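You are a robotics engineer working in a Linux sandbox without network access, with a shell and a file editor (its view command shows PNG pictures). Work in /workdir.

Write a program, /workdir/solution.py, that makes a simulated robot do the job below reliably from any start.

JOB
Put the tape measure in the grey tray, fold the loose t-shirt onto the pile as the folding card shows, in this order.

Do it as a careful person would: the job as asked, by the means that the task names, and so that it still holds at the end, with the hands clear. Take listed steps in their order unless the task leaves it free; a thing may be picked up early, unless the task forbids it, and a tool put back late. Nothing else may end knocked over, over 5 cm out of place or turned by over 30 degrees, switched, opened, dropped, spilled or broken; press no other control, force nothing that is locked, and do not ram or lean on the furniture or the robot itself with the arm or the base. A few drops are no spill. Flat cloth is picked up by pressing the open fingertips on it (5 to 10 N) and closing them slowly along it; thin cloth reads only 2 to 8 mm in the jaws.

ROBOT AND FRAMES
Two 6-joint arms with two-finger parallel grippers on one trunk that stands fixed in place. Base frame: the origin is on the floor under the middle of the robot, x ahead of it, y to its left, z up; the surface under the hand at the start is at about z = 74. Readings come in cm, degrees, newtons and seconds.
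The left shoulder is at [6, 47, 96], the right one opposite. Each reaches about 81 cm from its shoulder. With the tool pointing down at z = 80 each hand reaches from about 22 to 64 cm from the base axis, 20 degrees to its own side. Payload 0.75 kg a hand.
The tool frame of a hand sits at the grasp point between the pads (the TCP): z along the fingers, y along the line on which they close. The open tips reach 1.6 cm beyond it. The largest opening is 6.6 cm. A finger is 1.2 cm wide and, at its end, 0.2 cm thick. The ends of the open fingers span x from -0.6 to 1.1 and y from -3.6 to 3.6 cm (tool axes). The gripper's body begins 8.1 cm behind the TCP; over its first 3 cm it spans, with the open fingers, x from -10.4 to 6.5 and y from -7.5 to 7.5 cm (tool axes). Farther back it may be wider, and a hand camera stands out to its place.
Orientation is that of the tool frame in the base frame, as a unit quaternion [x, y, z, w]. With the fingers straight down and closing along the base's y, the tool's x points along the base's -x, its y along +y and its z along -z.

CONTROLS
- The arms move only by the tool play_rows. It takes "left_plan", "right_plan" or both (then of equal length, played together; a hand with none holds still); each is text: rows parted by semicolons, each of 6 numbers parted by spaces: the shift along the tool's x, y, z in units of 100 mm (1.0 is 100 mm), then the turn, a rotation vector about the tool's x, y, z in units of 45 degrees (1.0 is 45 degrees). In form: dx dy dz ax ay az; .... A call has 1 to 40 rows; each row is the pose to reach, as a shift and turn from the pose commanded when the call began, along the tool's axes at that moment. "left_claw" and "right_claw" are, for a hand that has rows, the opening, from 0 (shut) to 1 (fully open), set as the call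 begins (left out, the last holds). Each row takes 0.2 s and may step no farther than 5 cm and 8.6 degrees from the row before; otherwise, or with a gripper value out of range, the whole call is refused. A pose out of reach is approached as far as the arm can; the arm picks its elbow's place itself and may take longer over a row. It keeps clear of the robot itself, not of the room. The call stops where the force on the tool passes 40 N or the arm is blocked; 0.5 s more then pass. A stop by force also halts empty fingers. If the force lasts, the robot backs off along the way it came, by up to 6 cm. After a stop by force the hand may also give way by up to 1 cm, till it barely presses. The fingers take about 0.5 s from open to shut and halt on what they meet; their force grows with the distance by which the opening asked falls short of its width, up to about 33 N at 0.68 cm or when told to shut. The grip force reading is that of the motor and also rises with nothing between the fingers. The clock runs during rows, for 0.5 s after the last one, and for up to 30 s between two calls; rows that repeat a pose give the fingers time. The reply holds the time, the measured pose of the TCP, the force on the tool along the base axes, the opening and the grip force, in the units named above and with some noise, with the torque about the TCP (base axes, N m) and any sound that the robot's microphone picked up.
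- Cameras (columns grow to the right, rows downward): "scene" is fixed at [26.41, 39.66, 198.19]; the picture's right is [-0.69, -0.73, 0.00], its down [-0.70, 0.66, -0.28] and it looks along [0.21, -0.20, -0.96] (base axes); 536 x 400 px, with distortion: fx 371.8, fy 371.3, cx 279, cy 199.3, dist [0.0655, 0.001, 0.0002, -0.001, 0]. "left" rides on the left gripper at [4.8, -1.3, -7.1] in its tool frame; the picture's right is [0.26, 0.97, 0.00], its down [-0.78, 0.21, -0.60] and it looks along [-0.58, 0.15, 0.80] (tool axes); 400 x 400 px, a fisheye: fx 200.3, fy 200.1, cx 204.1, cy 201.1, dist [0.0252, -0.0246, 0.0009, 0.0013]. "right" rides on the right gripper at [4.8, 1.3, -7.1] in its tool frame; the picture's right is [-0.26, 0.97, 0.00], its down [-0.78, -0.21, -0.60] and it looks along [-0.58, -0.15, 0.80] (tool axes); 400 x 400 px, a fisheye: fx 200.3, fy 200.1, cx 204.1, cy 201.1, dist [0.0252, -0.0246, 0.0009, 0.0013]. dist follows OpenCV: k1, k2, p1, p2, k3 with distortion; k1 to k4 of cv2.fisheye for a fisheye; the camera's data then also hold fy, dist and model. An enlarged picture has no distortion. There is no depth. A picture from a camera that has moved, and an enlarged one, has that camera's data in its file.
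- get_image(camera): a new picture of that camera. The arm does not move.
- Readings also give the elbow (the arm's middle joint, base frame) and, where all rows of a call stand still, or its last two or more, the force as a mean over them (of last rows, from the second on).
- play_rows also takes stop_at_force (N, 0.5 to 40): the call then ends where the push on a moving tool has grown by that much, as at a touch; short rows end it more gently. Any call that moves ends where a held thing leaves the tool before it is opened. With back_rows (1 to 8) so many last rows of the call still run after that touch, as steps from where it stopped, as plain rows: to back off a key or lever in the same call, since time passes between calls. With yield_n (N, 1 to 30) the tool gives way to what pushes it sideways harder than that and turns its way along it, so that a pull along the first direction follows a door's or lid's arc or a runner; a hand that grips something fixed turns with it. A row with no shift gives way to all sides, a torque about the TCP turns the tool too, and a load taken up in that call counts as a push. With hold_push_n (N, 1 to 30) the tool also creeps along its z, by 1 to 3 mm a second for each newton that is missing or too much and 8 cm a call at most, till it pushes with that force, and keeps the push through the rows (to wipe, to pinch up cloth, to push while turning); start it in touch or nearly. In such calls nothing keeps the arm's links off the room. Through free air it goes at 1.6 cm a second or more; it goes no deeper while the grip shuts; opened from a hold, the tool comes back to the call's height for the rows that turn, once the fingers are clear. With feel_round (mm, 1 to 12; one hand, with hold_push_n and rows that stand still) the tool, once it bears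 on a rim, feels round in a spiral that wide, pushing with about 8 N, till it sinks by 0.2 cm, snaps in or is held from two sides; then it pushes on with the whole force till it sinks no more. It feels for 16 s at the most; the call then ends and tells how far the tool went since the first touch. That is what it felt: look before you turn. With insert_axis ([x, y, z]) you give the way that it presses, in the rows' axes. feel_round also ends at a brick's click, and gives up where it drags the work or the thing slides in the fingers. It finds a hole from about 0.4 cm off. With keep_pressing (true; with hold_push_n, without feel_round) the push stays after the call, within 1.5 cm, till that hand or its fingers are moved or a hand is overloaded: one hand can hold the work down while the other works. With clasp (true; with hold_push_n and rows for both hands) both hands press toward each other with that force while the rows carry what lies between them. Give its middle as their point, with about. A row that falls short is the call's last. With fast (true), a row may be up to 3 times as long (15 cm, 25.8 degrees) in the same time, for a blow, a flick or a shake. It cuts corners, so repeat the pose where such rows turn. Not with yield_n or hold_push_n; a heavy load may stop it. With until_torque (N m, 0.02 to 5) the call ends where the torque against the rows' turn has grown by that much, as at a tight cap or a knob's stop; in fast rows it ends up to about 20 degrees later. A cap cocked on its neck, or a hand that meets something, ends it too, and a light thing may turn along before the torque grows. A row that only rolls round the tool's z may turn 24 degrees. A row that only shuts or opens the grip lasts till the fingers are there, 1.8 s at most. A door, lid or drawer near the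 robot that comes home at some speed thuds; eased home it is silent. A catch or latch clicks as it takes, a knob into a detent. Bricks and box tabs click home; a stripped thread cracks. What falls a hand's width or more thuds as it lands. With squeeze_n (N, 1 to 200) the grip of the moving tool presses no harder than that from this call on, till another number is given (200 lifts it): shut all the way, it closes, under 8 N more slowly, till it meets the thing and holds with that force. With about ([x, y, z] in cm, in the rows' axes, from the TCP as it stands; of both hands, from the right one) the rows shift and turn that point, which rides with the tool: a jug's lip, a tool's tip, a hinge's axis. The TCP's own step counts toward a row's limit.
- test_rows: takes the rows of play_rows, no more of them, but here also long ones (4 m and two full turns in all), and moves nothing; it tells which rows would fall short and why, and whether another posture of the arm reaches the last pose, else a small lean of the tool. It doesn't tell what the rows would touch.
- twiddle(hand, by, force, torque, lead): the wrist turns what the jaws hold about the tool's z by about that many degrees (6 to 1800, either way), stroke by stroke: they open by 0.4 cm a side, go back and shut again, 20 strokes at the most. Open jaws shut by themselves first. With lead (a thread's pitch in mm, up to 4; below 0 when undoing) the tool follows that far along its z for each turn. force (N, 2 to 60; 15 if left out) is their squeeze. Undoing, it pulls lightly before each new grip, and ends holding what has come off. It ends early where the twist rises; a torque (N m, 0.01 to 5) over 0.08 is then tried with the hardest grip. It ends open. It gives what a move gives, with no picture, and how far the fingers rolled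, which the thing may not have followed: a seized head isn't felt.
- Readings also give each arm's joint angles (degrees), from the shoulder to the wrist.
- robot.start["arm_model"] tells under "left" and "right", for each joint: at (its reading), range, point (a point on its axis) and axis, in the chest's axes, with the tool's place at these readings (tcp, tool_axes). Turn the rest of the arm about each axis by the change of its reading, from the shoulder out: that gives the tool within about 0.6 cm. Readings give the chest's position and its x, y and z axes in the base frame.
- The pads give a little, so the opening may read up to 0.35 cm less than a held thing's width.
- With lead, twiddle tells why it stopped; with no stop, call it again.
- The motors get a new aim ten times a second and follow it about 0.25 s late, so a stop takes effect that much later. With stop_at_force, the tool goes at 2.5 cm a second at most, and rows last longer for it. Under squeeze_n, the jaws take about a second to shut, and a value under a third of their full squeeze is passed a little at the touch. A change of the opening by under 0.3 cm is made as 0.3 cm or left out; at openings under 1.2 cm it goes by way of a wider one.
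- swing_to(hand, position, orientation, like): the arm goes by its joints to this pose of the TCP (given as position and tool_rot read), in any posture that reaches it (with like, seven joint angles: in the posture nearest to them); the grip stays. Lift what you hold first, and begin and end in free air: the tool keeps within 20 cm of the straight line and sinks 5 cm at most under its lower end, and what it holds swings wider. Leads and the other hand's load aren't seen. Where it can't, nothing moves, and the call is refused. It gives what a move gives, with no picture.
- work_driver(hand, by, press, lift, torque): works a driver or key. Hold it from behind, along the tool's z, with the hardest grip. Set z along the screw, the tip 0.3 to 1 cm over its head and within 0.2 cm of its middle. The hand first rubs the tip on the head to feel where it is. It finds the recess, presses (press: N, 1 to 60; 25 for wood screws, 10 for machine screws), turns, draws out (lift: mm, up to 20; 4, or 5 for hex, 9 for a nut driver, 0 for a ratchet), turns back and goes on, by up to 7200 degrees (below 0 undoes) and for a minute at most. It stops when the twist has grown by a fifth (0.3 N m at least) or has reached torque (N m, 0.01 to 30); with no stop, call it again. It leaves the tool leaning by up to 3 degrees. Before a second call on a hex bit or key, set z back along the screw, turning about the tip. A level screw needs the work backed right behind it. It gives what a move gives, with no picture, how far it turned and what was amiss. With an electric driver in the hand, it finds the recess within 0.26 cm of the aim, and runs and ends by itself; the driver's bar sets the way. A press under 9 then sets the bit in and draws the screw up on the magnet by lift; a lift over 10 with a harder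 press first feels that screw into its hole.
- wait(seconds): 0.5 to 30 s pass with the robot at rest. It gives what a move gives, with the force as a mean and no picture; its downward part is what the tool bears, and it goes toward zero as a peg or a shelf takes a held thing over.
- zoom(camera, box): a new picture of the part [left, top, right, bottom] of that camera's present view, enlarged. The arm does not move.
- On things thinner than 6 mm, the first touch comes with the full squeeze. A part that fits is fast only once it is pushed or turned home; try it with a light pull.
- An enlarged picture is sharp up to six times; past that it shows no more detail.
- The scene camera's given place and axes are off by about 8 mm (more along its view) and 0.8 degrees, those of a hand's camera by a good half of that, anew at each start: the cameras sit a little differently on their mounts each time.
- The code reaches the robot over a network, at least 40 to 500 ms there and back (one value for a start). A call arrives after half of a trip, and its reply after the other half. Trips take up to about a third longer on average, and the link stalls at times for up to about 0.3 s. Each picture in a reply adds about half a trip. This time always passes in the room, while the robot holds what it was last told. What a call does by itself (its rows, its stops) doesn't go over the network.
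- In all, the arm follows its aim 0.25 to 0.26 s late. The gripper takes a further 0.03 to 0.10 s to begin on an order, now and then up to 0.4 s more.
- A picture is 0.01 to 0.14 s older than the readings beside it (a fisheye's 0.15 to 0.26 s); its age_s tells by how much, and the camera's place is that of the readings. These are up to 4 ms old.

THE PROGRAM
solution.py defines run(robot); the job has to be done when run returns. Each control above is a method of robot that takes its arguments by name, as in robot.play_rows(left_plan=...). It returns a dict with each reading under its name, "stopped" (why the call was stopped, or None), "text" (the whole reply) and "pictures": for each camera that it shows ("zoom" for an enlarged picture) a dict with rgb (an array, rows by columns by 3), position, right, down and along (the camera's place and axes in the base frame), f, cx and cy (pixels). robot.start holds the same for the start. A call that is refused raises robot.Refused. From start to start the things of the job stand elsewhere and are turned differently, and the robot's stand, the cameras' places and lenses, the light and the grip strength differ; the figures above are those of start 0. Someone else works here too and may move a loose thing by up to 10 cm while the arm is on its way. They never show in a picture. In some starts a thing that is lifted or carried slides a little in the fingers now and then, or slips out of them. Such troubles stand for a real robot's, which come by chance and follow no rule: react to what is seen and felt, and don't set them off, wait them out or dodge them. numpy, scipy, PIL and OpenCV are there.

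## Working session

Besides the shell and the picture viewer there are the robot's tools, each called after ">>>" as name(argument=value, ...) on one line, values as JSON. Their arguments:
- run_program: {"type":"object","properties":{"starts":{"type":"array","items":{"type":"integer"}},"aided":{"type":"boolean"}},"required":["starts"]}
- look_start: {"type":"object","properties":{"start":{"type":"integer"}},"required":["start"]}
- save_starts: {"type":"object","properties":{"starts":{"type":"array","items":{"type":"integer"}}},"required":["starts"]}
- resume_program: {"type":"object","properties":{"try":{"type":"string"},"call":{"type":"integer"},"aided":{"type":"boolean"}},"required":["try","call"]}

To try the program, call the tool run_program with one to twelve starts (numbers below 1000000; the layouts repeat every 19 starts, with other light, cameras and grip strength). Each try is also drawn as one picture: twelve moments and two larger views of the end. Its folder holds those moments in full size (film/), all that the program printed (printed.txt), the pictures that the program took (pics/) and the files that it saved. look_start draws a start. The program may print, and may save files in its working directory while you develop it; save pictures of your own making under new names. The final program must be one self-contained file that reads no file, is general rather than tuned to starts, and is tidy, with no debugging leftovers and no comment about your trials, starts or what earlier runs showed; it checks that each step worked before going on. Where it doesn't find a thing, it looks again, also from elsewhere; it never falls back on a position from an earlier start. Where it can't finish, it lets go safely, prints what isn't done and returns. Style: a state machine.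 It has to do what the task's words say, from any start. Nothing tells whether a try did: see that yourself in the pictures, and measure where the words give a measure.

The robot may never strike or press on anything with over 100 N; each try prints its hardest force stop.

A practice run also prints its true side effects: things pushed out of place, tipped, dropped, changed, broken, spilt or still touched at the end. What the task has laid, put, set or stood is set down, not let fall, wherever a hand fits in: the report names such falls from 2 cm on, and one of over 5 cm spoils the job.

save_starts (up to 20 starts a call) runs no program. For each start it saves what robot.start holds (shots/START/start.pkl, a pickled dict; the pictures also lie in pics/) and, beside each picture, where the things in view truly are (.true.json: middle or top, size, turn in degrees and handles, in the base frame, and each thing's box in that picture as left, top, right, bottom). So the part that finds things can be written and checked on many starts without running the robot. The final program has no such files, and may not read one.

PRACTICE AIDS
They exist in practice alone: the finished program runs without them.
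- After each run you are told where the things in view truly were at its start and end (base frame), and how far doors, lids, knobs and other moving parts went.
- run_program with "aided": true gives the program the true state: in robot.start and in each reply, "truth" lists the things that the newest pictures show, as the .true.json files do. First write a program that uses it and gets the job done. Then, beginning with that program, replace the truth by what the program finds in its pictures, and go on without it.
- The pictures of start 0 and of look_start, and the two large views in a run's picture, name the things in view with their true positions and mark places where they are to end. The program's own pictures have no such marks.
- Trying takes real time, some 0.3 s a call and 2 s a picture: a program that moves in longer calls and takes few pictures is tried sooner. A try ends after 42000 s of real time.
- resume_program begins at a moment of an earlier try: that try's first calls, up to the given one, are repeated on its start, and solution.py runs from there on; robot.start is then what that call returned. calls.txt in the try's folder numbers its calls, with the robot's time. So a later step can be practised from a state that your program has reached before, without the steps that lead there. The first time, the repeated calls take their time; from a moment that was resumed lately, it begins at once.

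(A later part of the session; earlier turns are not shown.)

```bash
mkdir -p /workdir/dev; cd /workdir; cat > dev/lib0.py <<'E'
import numpy as np, cv2, time, pickle, os
from scipy.spatial.transform import Rotation as Rot, Slerp
np.set_printoptions(precision=2, suppress=True, linewidth=200)
SH={'left':np.array([6,47,96.]),'right':np.array([6,-47,96.])}
DOWN=Rot.from_quat([0,1,0,0])
def ori(yaw=0,tilt=0,lean=0):
    # yaw about base z; tilt: fingers point toward heading; lean: fingers point to the left of heading
    return Rot.from_euler('z',yaw,degrees=True)*Rot.from_euler('y',-tilt,degrees=True)*Rot.from_euler('x',lean,degrees=True)*DOWN
class Bot:
    def __init__(s,robot):
        s.r=robot; s.last=robot.start; s.n=0
    def pos(s,h): return np.array(s.last[h+'_position'],float)
    def rot(s,h): return Rot.from_quat(s.last[h+'_tool_rot'])
    def call(s,name,**k):
        t=time.time()
        r=getattr(s.r,name)(**k); s.n+=1
        if 'left_position' in r: s.last=r
        s.dt=time.time()-t
        return r
    def show(s,tag=''):
        L=s.last
        o=f"#{s.n} {tag} t={L['clock']} real={s.dt:.1f} stop={L['stopped']}"
        for h in('left','right'):
            o+=f"\n    {h[0]} p={s.pos(h)} z={s.rot(h).apply([0,0,1])} F={L[h+'_contact_force']} w={L[h+'_gripper_width']} g={L[h+'_finger_force']}"
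        print(o)
    def rows(s,h,poses):
        p0,r0=s.pos(h),s.rot(h); inv=r0.inv()
        return '; '.join(' '.join(f'{v:.4f}' for v in np.r_[inv.apply(p-p0)/10,(inv*r).as_rotvec(degrees=True)/45]) for p,r in poses)
    def path(s,way,step=3.0,ang=7.0,hold=0,**k):
        """way: {hand:[(p,r),...]} equal lengths."""
        hands=list(way); cur={h:(s.pos(h),s.rot(h)) for h in hands}; out={h:[] for h in hands}
        for i in range(len(way[hands[0]])):
            n=1; tg={}
            for h in hands:
                p,r=way[h][i]; p=np.array(p,float); r=cur[h][1] if r is None else r; tg[h]=(p,r)
                n=max(n,int(np.ceil(np.linalg.norm(p-cur[h][0])/step)),int(np.ceil(np.degrees((cur[h][1].inv()*r).magnitude())/ang)))
            for h in hands:
                p,r=tg[h]; p0,r0=cur[h]; rv=(r0.inv()*r).as_rotvec()
                for j in range(1,n+1): out[h].append((p0+(p-p0)*j/n,r0*Rot.from_rotvec(rv*j/n)))
                cur[h]=tg[h]
        for h in hands: out[h]+= [out[h][-1]]*hold
        N=len(out[hands[0]]); base={h:(s.pos(h),s.rot(h)) for h in hands}
        for a in range(0,N,40):
            kk=dict(k)
            for h in hands:
                p0,r0=base[h]; inv=r0.inv()
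                kk[h+'_plan']='; '.join(' '.join(f'{v:.4f}' for v in np.r_[inv.apply(p-p0)/10,(inv*r).as_rotvec(degrees=True)/45]) for p,r in out[h][a:a+40])
                base[h]=out[h][a:a+40][-1]
            r=s.call('play_rows',**kk)
            if r['stopped']: break
        return r
    def go(s,h,p,r=None,claw=None,**k):
        if claw is not None: k[h+'_claw']=claw
        return s.path({h:[(p,r)]},**k)
    def still(s,hands,n=1,claw=None,**k):
        if isinstance(hands,str): hands=[hands]
        for h in hands:
            k[h+'_plan']='; '.join(['0 0 0 0 0 0']*n)
            if claw is not None: k[h+'_claw']=claw
        return s.call('play_rows',**k)
    def pic(s,cam):
        r=s.call('get_image',camera=cam); s.truth=r.get('truth'); return r['pictures'][cam]
    def zoomat(s,p,half,cam='scene'):
        c=s.r.start['pictures'].get('scene') or pickle.load(open('/workdir/dev/scene.pkl','rb'))
        d=np.array(p,float)-c['position']; z=d@c['along']
        u=c['cx']+c['f']*(d@c['right'])/z; v=c['cy']+c['f']*(d@c['down'])/z; w=c['f']*half/z
        r=s.call('zoom',camera='scene',box=[int(max(0,u-w*1.34)),int(max(0,v-w)),int(min(536,u+w*1.34)),int(min(400,v+w))]); s.truth=r.get('truth')
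        return r['pictures']['zoom']
    def shirt(s):
        for t in s.truth or []:
            if t['name']=='blue t-shirt': print('    SHIRT',{k:v for k,v in t.items() if k not in('name','corners')})
E
cat > solution.py <<'E'
import sys; sys.path.insert(0,'/workdir/dev')
from lib0 import *
def run(robot):
    print(os.getcwd())
    pickle.dump(robot.start['pictures']['scene'],open('scene.pkl','wb'))
    b=Bot(robot)
    r=b.path({'left':[([27,20,82],ori(0))],'right':[([30,-7,82],ori(0))]},hold=2); b.show('above')
    print(r['text']); print(r.keys(), r['pictures'].keys())
    b.pic('left'); b.pic('right')
    r=b.path({'left':[([27.5,18.5,77.5],ori(0))],'right':[([30.5,-5,77.5],ori(0))]},hold=2); b.show('low')
    r=b.still(['left','right'],8,hold_push_n=7); b.show('push'); print(r['text'])
    b.zoomat([27,20,75],12)
    r=b.still(['left','right'],8,claw=0,hold_push_n=7,squeeze_n=200); b.show('close'); print(r['text'])
    b.zoomat([27,20,75],12); b.pic('left'); b.pic('right')
    r=b.path({'left':[([29,18.5,85],ori(0))],'right':[([32,-5,85],ori(0))]},step=2); b.show('lift'); print(r['text'])
    b.zoomat([42,9,75],30); b.shirt(); b.pic('left'); b.pic('right')
    r=b.path({'left':[([34,18.5,105],ori(0,20))],'right':[([36,-5,105],ori(0,20))]},step=2); b.show('lift'); print(r['text'])
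    b.zoomat([42,9,85],35); b.shirt()
E
```

```text
(no output)
```

>>> run_program(starts=[3], aided=true)

```text
start 3: the program ran to its end; ended at 21 s after 16 calls; force stops 0; side effects: works tee is still touched; picture: runs/003_start3/film.png
truly, at the start (base frame, cm): tape measure middle [30.3, -22.2, 74.9], turned -56.0 degrees; works tray top [49.6, -28.9, 74.4], turned -79.0 degrees; blue t-shirt middle [49.1, 9.0, 74.2], its own corners (two of the hem, then the upper outer ends) [[24.3, 23.2, 74.2], [27.8, -9.9, 74.2], [63.2, -14.9, 74.3], [57.9, 35.3, 74.3]], the middle of its top edge [69.3, 11.2, 74.2], 100% lying open; grey tray middle [49.6, -28.9, 75.0], turned -79.0 degrees
truly, at the end (base frame, cm): tape measure middle [30.3, -22.2, 74.9], turned -56.0 degrees; works tray top [49.6, -28.9, 74.4], turned -79.0 degrees; blue t-shirt middle [40.5, 7.9, 86.2], its own corners (two of the hem, then the upper outer ends) [[32.0, 19.5, 102.0], [35.2, -6.9, 100.7], [43.3, -14.1, 74.1], [38.1, 30.4, 74.1]], the middle of its top edge [52.1, 9.0, 74.2], 47% lying open; grey tray middle [49.6, -28.9, 75.0], turned -79.0 degrees; folded blue t-shirt middle [43.4, 49.6, 77.1], turned -95.0 degrees; folded blue t-shirt middle [43.2, 49.5, 75.0], turned -98.0 degrees
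=41.9 stop=None
    l p=[28.37 18.59 83.67] z=[-0.02  0.02 -1.  ] F=[-0.6, -3.8, -4.4] w=0.38 g=33.4
    r p=[31.06 -5.09 83.02] z=[-0.02 -0.03 -1.  ] F=[1.1, 2.8, -4.0] w=0.3 g=26.8
clock: 15.9
left_position: [28.37, 18.59, 83.67]
left_tool_rot: [0.001, 1.0, 0.009, -0.011]
left_contact_force: [-0.6, -3.8, -4.4]
left_wrist_torque: [-0.2, -0.08, -0.02]
left_gripper_width: 0.38
left_finger_force: 33.4
left_joint angles: [51.6, 16.0, 0.0, 114.8, 0.4, 50.9, 51.2]
left_elbow: [14.69, 35.99, 123.19]
right_position: [31.06, -5.09, 83.02]
right_tool_rot: [-0.004, 1.0, -0.013, -0.01]
right_contact_force: [1.1, 2.8, -4.0]
right_wrist_torque: [0.15, -0.13, -0.02]
right_gripper_width: 0.3
right_finger_force: 26.8
right_joint angles: [59.0, 36.7, 0.0, 80.0, 0.3, 65.2, 58.3]
right_elbow: [17.7, -27.51, 116.49]
left joints allow a turn about the tool's z of: [220.0, -120.0]
right joints allow a turn about the tool's z of: [110.0, -230.0]
chest position: [0.0, -0.0, 96.0]
chest axes: [[1.0, 0.0, 0.0], [0.0, 1.0, 0.0], [0.0, 0.0, 1.0]]
    SHIRT {'centre': [46.9, 9.0, 75.9], 'top_z': 84.3, 'own_corners': [[25.5, 19.5, 81.9], [29.1, -7.2, 79.7], [60.0, -15.1, 74.2], [55.7, 35.0, 74.3]], 'lies_open': 0.95, 'neck': [66.5, 10.6, 74.2]}
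#15 lift t=20.6 real=82.7 stop=None
    l p=[ 33.94  18.5  104.74] z=[ 0.33  0.   -0.94] F=[1.0, -3.1, -4.1] w=0.38 g=33.3
    r p=[ 36.14  -4.96 104.78] z=[ 0.33 -0.   -0.94] F=[-0.4, 2.7, -4.7] w=0.3 g=26.9
clock: 20.6
left_position: [33.94, 18.5, 104.74]
left_tool_rot: [0.001, 0.986, 0.001, 0.168]
left_contact_force: [1.0, -3.1, -4.1]
left_wrist_torque: [-0.21, 0.0, -0.01]
left_gripper_width: 0.38
left_finger_force: 33.3
left_joint angles: [53.3, -0.5, 0.0, 95.2, -16.1, 74.1, 56.1]
left_elbow: [9.4, 42.41, 125.99]
right_position: [36.14, -4.96, 104.78]
right_tool_rot: [0.001, 0.986, -0.002, 0.169]
right_contact_force: [-0.4, 2.7, -4.7]
right_wrist_torque: [0.26, -0.02, 0.06]
right_gripper_width: 0.3
right_finger_force: 26.9
right_joint angles: [60.8, 25.8, 0.0, 58.1, -16.9, 86.8, 60.5]
right_elbow: [14.99, -30.9, 120.41]
left joints allow a turn about the tool's z of: [230.0, -120.0]
right joints allow a turn about the tool's z of: [110.0, -230.0]
chest position: [0.0, -0.0, 96.0]
chest axes: [[1.0, 0.0, 0.0], [0.0, 1.0, 0.0], [0.0, 0.0, 1.0]]
    SHIRT {'centre': [40.5, 7.9, 86.2], 'top_z': 105.5, 'own_corners': [[32.0, 19.5, 102.0], [35.2, -6.9, 100.7], [43.3, -14.1, 74.1], [38.1, 30.4, 74.1]], 'lies_open': 0.47, 'neck': [52.1, 9.0, 74.2]}
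```

View /workdir/runs/003_start3/film.png

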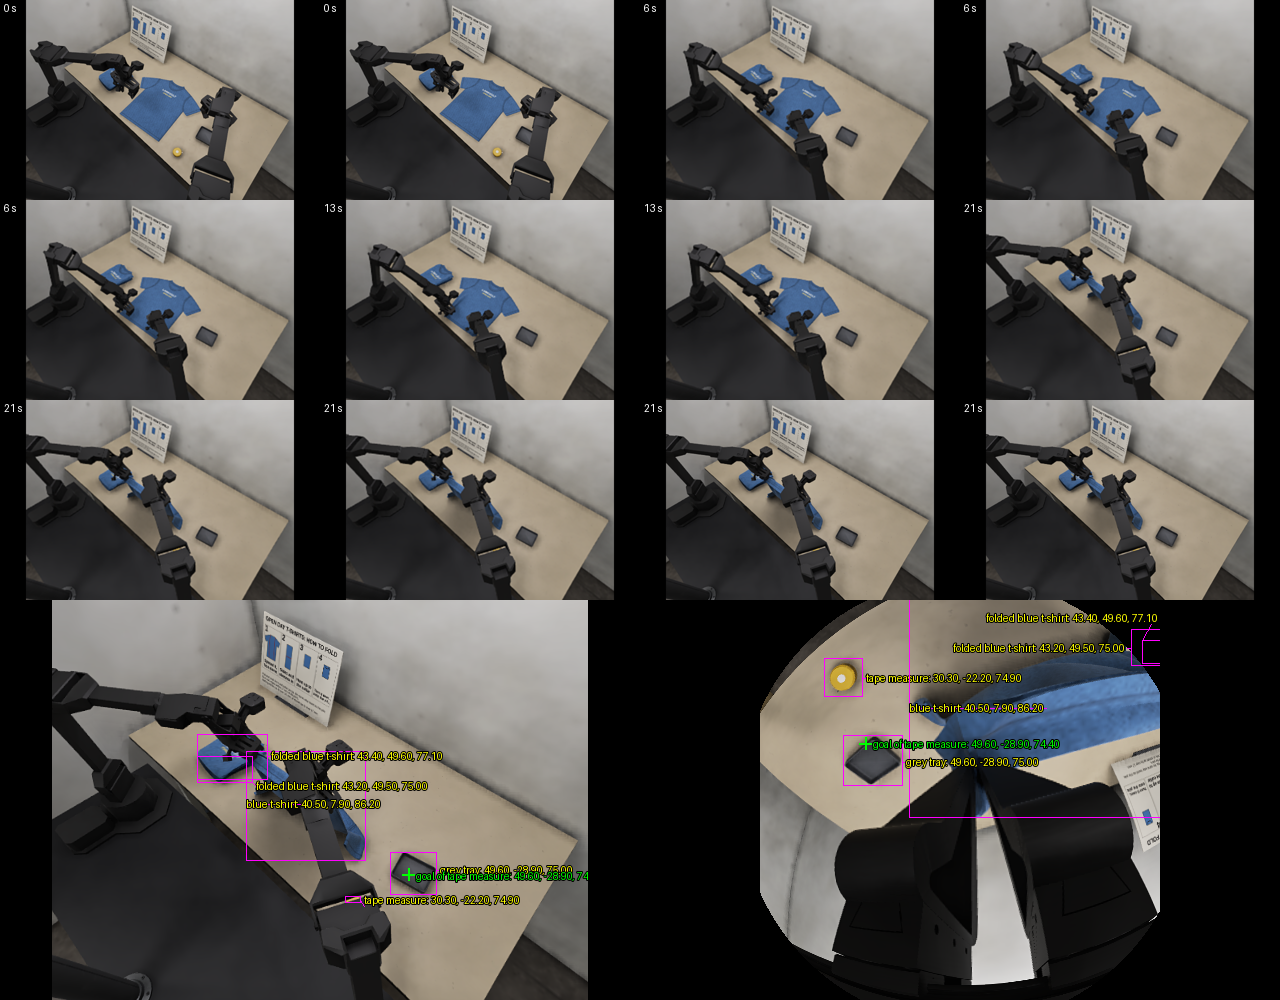

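```bash
cd /workdir; head -110 runs/003_start3/printed.txt; ls runs/003_start3 runs/003_start3/pics; cat runs/003_start3/calls.txt; ls
```

```text
/workdir/runs/003_start3
#1 above t=3.5 real=6.7 stop=None
    l p=[27.01 19.5  82.51] z=[ 0.01 -0.01 -1.  ] F=[1.1, -0.6, 2.9] w=6.59 g=0.0
    r p=[29.94 -7.27 82.02] z=[-0.   -0.01 -1.  ] F=[-4.8, -6.5, 1.4] w=6.59 g=0.1
clock: 3.5
left_position: [27.01, 19.5, 82.51]
left_tool_rot: [-0.002, 1.0, -0.005, 0.004]
left_contact_force: [1.1, -0.6, 2.9]
left_mean force: [0.74, -1.23, 2.69]
left_wrist_torque: [0.11, 0.12, 0.04]
left_gripper_width: 6.59
left_finger_force: 0.0
left_joint angles: [52.6, 14.1, 0.0, 120.7, 0.2, 44.5, 52.5]
left_elbow: [14.01, 36.59, 123.61]
right_position: [29.94, -7.27, 82.02]
right_tool_rot: [-0.004, 1.0, -0.007, -0.002]
right_contact_force: [-4.8, -6.5, 1.4]
right_mean force: [-4.29, -6.56, 1.31]
right_wrist_torque: [-0.15, 0.14, -0.04]
right_gripper_width: 6.59
right_finger_force: 0.1
right_joint angles: [59.0, 32.8, 0.0, 89.4, -0.3, 58.6, 58.8]
right_elbow: [16.91, -28.8, 117.99]
left joints allow a turn about the tool's z of: [220.0, -120.0]
right joints allow a turn about the tool's z of: [110.0, -230.0]
chest position: [0.0, -0.0, 96.0]
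chest axes: [[1.0, 0.0, 0.0], [0.0, 1.0, 0.0], [0.0, 0.0, 1.0]]
dict_keys(['stopped', 'text', 'clock', 'left_position', 'left_tool_rot', 'left_contact_force', 'left_mean force', 'left_wrist_torque', 'left_gripper_width', 'left_finger_force', 'left_joint angles', 'left_elbow', 'right_position', 'right_tool_rot', 'right_contact_force', 'right_mean force', 'right_wrist_torque', 'right_gripper_width', 'right_finger_force', 'right_joint angles', 'right_elbow', "left joints allow a turn about the tool's z of", "right joints allow a turn about the tool's z of", 'chest position', 'chest axes', 'truth', 'pictures']) dict_keys([])
#4 low t=5.9 real=3.4 stop=None
    l p=[27.33 19.16 77.29] z=[-0.01  0.   -1.  ] F=[-2.4, 4.8, 2.7] w=6.59 g=0.0
    r p=[30.76 -5.01 77.54] z=[ 0.01  0.   -1.  ] F=[-5.2, -7.6, 2.5] w=6.59 g=0.1
#5 push t=8.3 real=27.0 stop=None
    l p=[27.47 18.9  75.69] z=[-0. -0. -1.] F=[-4.6, 6.1, 15.8] w=6.59 g=0.1
    r p=[30.93 -4.69 75.87] z=[ 0.01  0.01 -1.  ] F=[-3.8, -7.2, 12.7] w=6.59 g=0.1
clock: 8.3
left_position: [27.47, 18.9, 75.69]
left_tool_rot: [0.003, 1.0, -0.001, 0.0]
left_contact_force: [-4.6, 6.1, 15.8]
left_mean force: [-3.63, 4.88, 6.96]
left_wrist_torque: [0.38, 0.15, 0.03]
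left_gripper_width: 6.59
left_finger_force: 0.1
left_joint angles: [52.6, 25.8, 0.0, 119.8, 0.1, 34.4, 52.2]
left_elbow: [17.2, 32.4, 120.4]
right_position: [30.93, -4.69, 75.87]
right_tool_rot: [0.006, 1.0, 0.005, 0.006]
right_contact_force: [-3.8, -7.2, 12.7]
right_mean force: [-3.84, -6.89, 5.44]
right_wrist_torque: [-0.55, 0.24, -0.09]
right_gripper_width: 6.59
right_finger_force: 0.1
right_joint angles: [59.6, 43.0, 0.0, 83.9, -0.3, 52.2, 60.4]
right_elbow: [18.59, -25.6, 113.88]
left joints allow a turn about the tool's z of: [220.0, -120.0]
right joints allow a turn about the tool's z of: [110.0, -230.0]
chest position: [-0.03, -0.0, 96.0]
chest axes: [[1.0, 0.0, 0.0003], [0.0, 1.0, 0.0001], [-0.0003, -0.0001, 1.0]]
#7 close t=12.9 real=106.6 stop=None
    l p=[27.59 18.51 75.71] z=[ 0.   -0.01 -1.  ] F=[-1.7, 2.7, 10.3] w=0.38 g=32.7
    r p=[30.99 -4.29 75.81] z=[ 0.02  0.02 -1.  ] F=[-2.7, -4.2, 8.6] w=0.3 g=27.1
clock: 12.9
left_position: [27.59, 18.51, 75.71]
left_tool_rot: [0.004, 1.0, -0.003, 0.002]
left_contact_force: [-1.7, 2.7, 10.3]
left_mean force: [-1.96, 2.1, 9.3]
left_wrist_torque: [0.04, 0.03, -0.01]
left_gripper_width: 0.38
left_finger_force: 32.7
left_joint angles: [52.8, 26.0, 0.0, 119.3, 0.1, 34.3, 52.2]
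left_elbow: [17.21, 32.31, 120.3]
right_position: [30.99, -4.29, 75.81]
right_tool_rot: [0.005, 1.0, 0.012, 0.01]
right_contact_force: [-2.7, -4.2, 8.6]
right_mean force: [-3.04, -4.64, 9.3]
right_wrist_torque: [0.08, -0.02, 0.01]
right_gripper_width: 0.3
right_finger_force: 27.1
right_joint angles: [59.8, 43.2, 0.0, 83.7, -0.3, 51.3, 60.5]
right_elbow: [18.5, -25.51, 113.8]
left joints allow a turn about the tool's z of: [220.0, -120.0]
right joints allow a turn about the tool's z of: [110.0, -230.0]
chest position: [-0.02, -0.0, 96.0]
chest axes: [[1.0, 0.0, 0.0002], [0.0, 1.0, 0.0], [-0.0002, 0.0, 1.0]]
#11 lift t=15.9 real=41.9 stop=None
    l p=[28.37 18.59 83.67] z=[-0.02  0.02 -1.  ] F=[-0.6, -3.8, -4.4] w=0.38 g=33.4
    r p=[31.06 -5.09 83.02] z=[-0.02 -0.03 -1.  ] F=[1.1, 2.8, -4.0] w=0.3 g=26.8
clock: 15.9
left_position: [28.37, 18.59, 83.67]
left_tool_rot: [0.001, 1.0, 0.009, -0.011]
left_contact_force: [-0.6, -3.8, -4.4]
left_wrist_torque: [-0.2, -0.08, -0.02]
left_gripper_width: 0.38
left_finger_force: 33.4
left_joint angles: [51.6, 16.0, 0.0, 114.8, 0.4, 50.9, 51.2]
left_elbow: [14.69, 35.99, 123.19]
right_position: [31.06, -5.09, 83.02]
right_tool_rot: [-0.004, 1.0, -0.013, -0.01]
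right_contact_force: [1.1, 2.8, -4.0]
right_wrist_torque: [0.15, -0.13, -0.02]
right_gripper_width: 0.3
right_finger_force: 26.8
right_joint angles: [59.0, 36.7, 0.0, 80.0, 0.3, 65.2, 58.3]
right_elbow: [17.7, -27.51, 116.49]
left joints allow a turn about the tool's z of: [220.0, -120.0]
right joints allow a turn about the tool's z of: [110.0, -230.0]
chest position: [0.0, -0.0, 96.0]
chest axes: [[1.0, 0.0, 0.0], [0.0, 1.0, 0.0], [0.0, 0.0, 1.0]]
    SHIRT {'centre': [46.9, 9.0, 75.9], 'top_z': 84.3, 'own_corners': [[25.5, 19.5, 81.9], [29.1, -7.2, 79.7], [60.0, -15.1, 74.2], [55.7, 35.0, 74.3]], 'lies_open': 0.95, 'neck': [66.5, 10.6, 74.2]}
#15 lift t=20.6 real=82.7 stop=None
    l p=[ 33.94  18.5  104.74] z=[ 0.33  0.   -0.94] F=[1.0, -3.1, -4.1] w=0.38 g=33.3
runs/003_start3:
calls.txt
film
film.png
pics
printed.txt
scene.pkl
solution.py

runs/003_start3/pics:
000_left.json
000_left.png
000_right.json
000_right.png
000_scene.json
000_scene.png
002_left.json
002_left.png
003_right.json
003_right.png
007_zoom.json
007_zoom.png
010_zoom.json
010_zoom.png
011_left.json
011_left.png
012_right.json
012_right.png
014_zoom.json
014_zoom.png
015_left.json
015_left.png
016_right.json
016_right.png
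019_zoom.json
019_zoom.png
1 3.5 s play_rows
2 3.8 s get_image
3 4.2 s get_image
4 5.9 s play_rows
5 8.3 s play_rows
6 8.6 s zoom
7 12.9 s play_rows
8 13.2 s zoom
9 13.6 s get_image
10 14.0 s get_image
11 15.9 s play_rows
12 16.2 s zoom
13 16.6 s get_image
14 17.0 s get_image
15 20.6 s play_rows
16 20.8 s zoom
dev
pics
runs
shots
solution.py
start0
```

View /tmp/m.png

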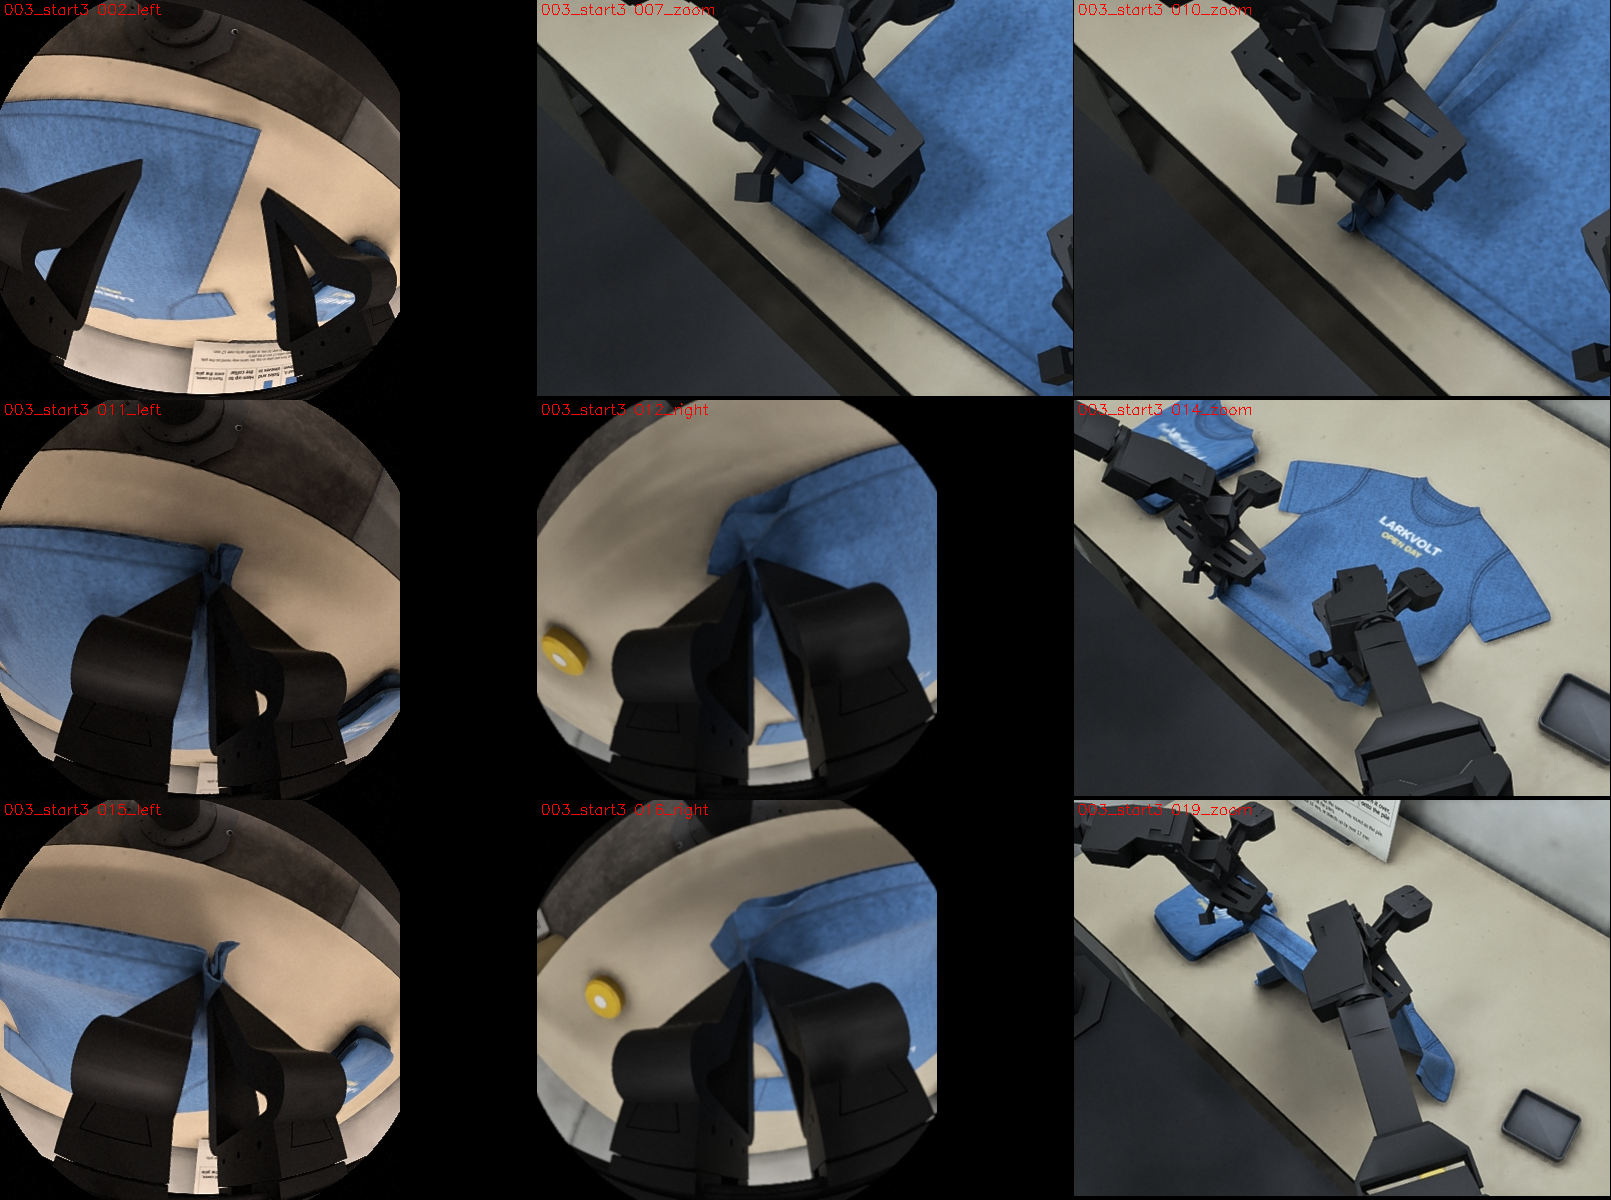

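```bash
cd /workdir; cat >> dev/lib0.py <<'E'
TIP=np.array([0.3,0,1.6])
def tcp(tip,r): return np.array(tip,float)-r.apply(TIP)
def wrist_r(h,tip,r): return np.linalg.norm(tcp(tip,r)-r.apply([0,0,20.0])-SH[h])
def ry(a): return Rot.from_euler('y',-a,degrees=True)   # fingers swing toward +x
def rx(a): return Rot.from_euler('x',a,degrees=True)    # fingers swing toward +y
def rz(a): return Rot.from_euler('z',a,degrees=True)
def startno(): return int(os.getcwd().split('start')[-1].split('_')[0])
def _tips(s,way,**k): return s.path({h:[(tcp(p,r),r) for p,r in w] for h,w in way.items()},**k)
def _tip(s,h): return s.pos(h)+s.rot(h).apply(TIP)
def _show(s,tag=''):
    L=s.last
    o=f"#{s.n} {tag} t={L['clock']} real={s.dt:.0f} stop={L['stopped']}"
    for h in('left','right'):
        o+=f"\n    {h[0]} tip={s.tip(h)} z={s.rot(h).apply([0,0,1])} F={L[h+'_contact_force']} w={L[h+'_gripper_width']} g={L[h+'_finger_force']}"
    extra=[l for l in L['text'].split('\n') if not l.startswith(('left_','right_','clock','chest','left joints','right joints'))]
    if extra: o+='\n    '+' | '.join(extra)
    print(o,flush=True)
def _pinch(s,tg,w=5.0,push=7,z=74.3,zup=79,rows=5):
    claws={h+'_claw':w/6.6 for h in tg}
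    s.tips({h:[([p[0],p[1],zup],r)] for h,(p,r) in tg.items()},step=4.5,ang=8.4,**claws); s.show('above')
    s.tips({h:[([p[0],p[1],z+0.9],r)] for h,(p,r) in tg.items()},step=1.5,hold=1); s.show('low')
    h0=list(tg)[0]
    ax=[float(v) for v in s.rot(h0).inv().apply([0,0,-1])]
    s.still(list(tg),rows,hold_push_n=push,insert_axis=ax); s.show('push')
    s.still(list(tg),2,claw=0,hold_push_n=push,insert_axis=ax); s.show('close')
Bot.tips=_tips; Bot.tip=_tip; Bot.show=_show; Bot.pinch=_pinch
E
cat > solution.py <<'E'
import sys; sys.path.insert(0,'/workdir/dev')
from lib0 import *
def run(robot):
    v=startno(); b=Bot(robot); print(time.ctime())
    def look():
        b.zoomat([44,3,80],34); b.shirt()
    if v in (0,5,8):
        rl,rr=ori(-84,30),ori(96,30)
        u=np.array([0.995,0.105]); n=np.array([-0.105,0.995])
        pl=np.array([24.3,23.2])+u*1.0-n*2.0; pr=np.array([27.8,-9.9])+u*1.0+n*2.0
        b.tips({'left':[([*pl,86],rl)],'right':[([*pr,86],rr)]},step=4.8,ang=8.4)
        b.pinch({'left':(pl,rl),'right':(pr,rr)},w=5)
        b.pic('left'); b.pic('right')
        W=14.4
        def P(x,z,y=0,a=0,t=30): return ([x,y+W,z],ry(a)*ori(-90,t)),([x,y-W,z],ry(a)*ori(90,t))
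        def mv(*ps,**k): b.tips({'left':[p[0] for p in ps],'right':[p[1] for p in ps]},**k)
        if v==0:   # hang over the front edge, then draw it on
            mv(P(26,85,6),P(24,110,1),P(17,118,0),step=3.5); b.show('up'); look(); b.pic('left')
            mv(P(17,104),P(35,92),P(55,82,0,10,40),step=3.5); b.show('mid'); look()
        elif v==5: # lay on the top
            mv(P(26,85,6),P(24,110,1),P(22,120,0),step=3.5); b.show('up'); look(); b.pic('left')
            mv(P(26,114),P(40,98),P(55,84,0,10,40),step=3.5); b.show('mid'); look()
        else:      # page turn, brisk
            mv(P(26,85,6),P(24,110,1),P(20,119,0),step=3.5); b.show('up'); look(); b.pic('left')
            mv(P(30,110),P(44,95),P(56,84,0,10,40),step=7,fast=True); b.show('mid'); look()
        mv(P(66,76.5,0,25,45),step=2.5); b.show('end'); look()
        b.still(['left','right'],1,claw=0.7); b.show('open')
        mv(P(64,84,0,25,45),step=2.5)
    else:
        rl,rr=ori(-55,45),ori(55,45)
        pl=np.array([63.3,25.0]); pr=np.array([66.0,-3.5])
        print(wrist_r('left',[*pl,74],rl),wrist_r('right',[*pr,74],rr))
        b.tips({'left':[([*pl,86],rl)],'right':[([*pr,86],rr)]},step=4.8,ang=8.4)
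        b.pinch({'left':(pl,rl),'right':(pr,rr)},w=5)
        b.pic('left'); b.pic('right')
        W=14.2
        def P(x,z,y=0,a=0,t=45): return ([x,y+W,z],ry(a)*ori(-90,t)),([x,y-W,z],ry(a)*ori(90,t))
        def mv(*ps,**k): b.tips({'left':[p[0] for p in ps],'right':[p[1] for p in ps]},**k)
        mv(P(62,88,7,40),P(62,110,2,70),P(68,119,0,85),step=3.5); b.show('up'); look(); b.pic('left')
        mv(P(64,112,0,75),P(50,98,0,45),P(36,85,0,20),step=3.5); b.show('mid'); look()
        mv(P(26,76.5,0,15),step=2.5); b.show('end'); look()
        b.still(['left','right'],1,claw=0.7); b.show('open')
        mv(P(24,84,0,15),step=2.5)
    b.tips({'left':[([35,38,100],ori(-30,0))],'right':[([35,-38,100],ori(30,0))]},step=4.8,ang=8.4); b.show('away')
    look(); print(time.ctime())
E
```

```text
(no output)
```

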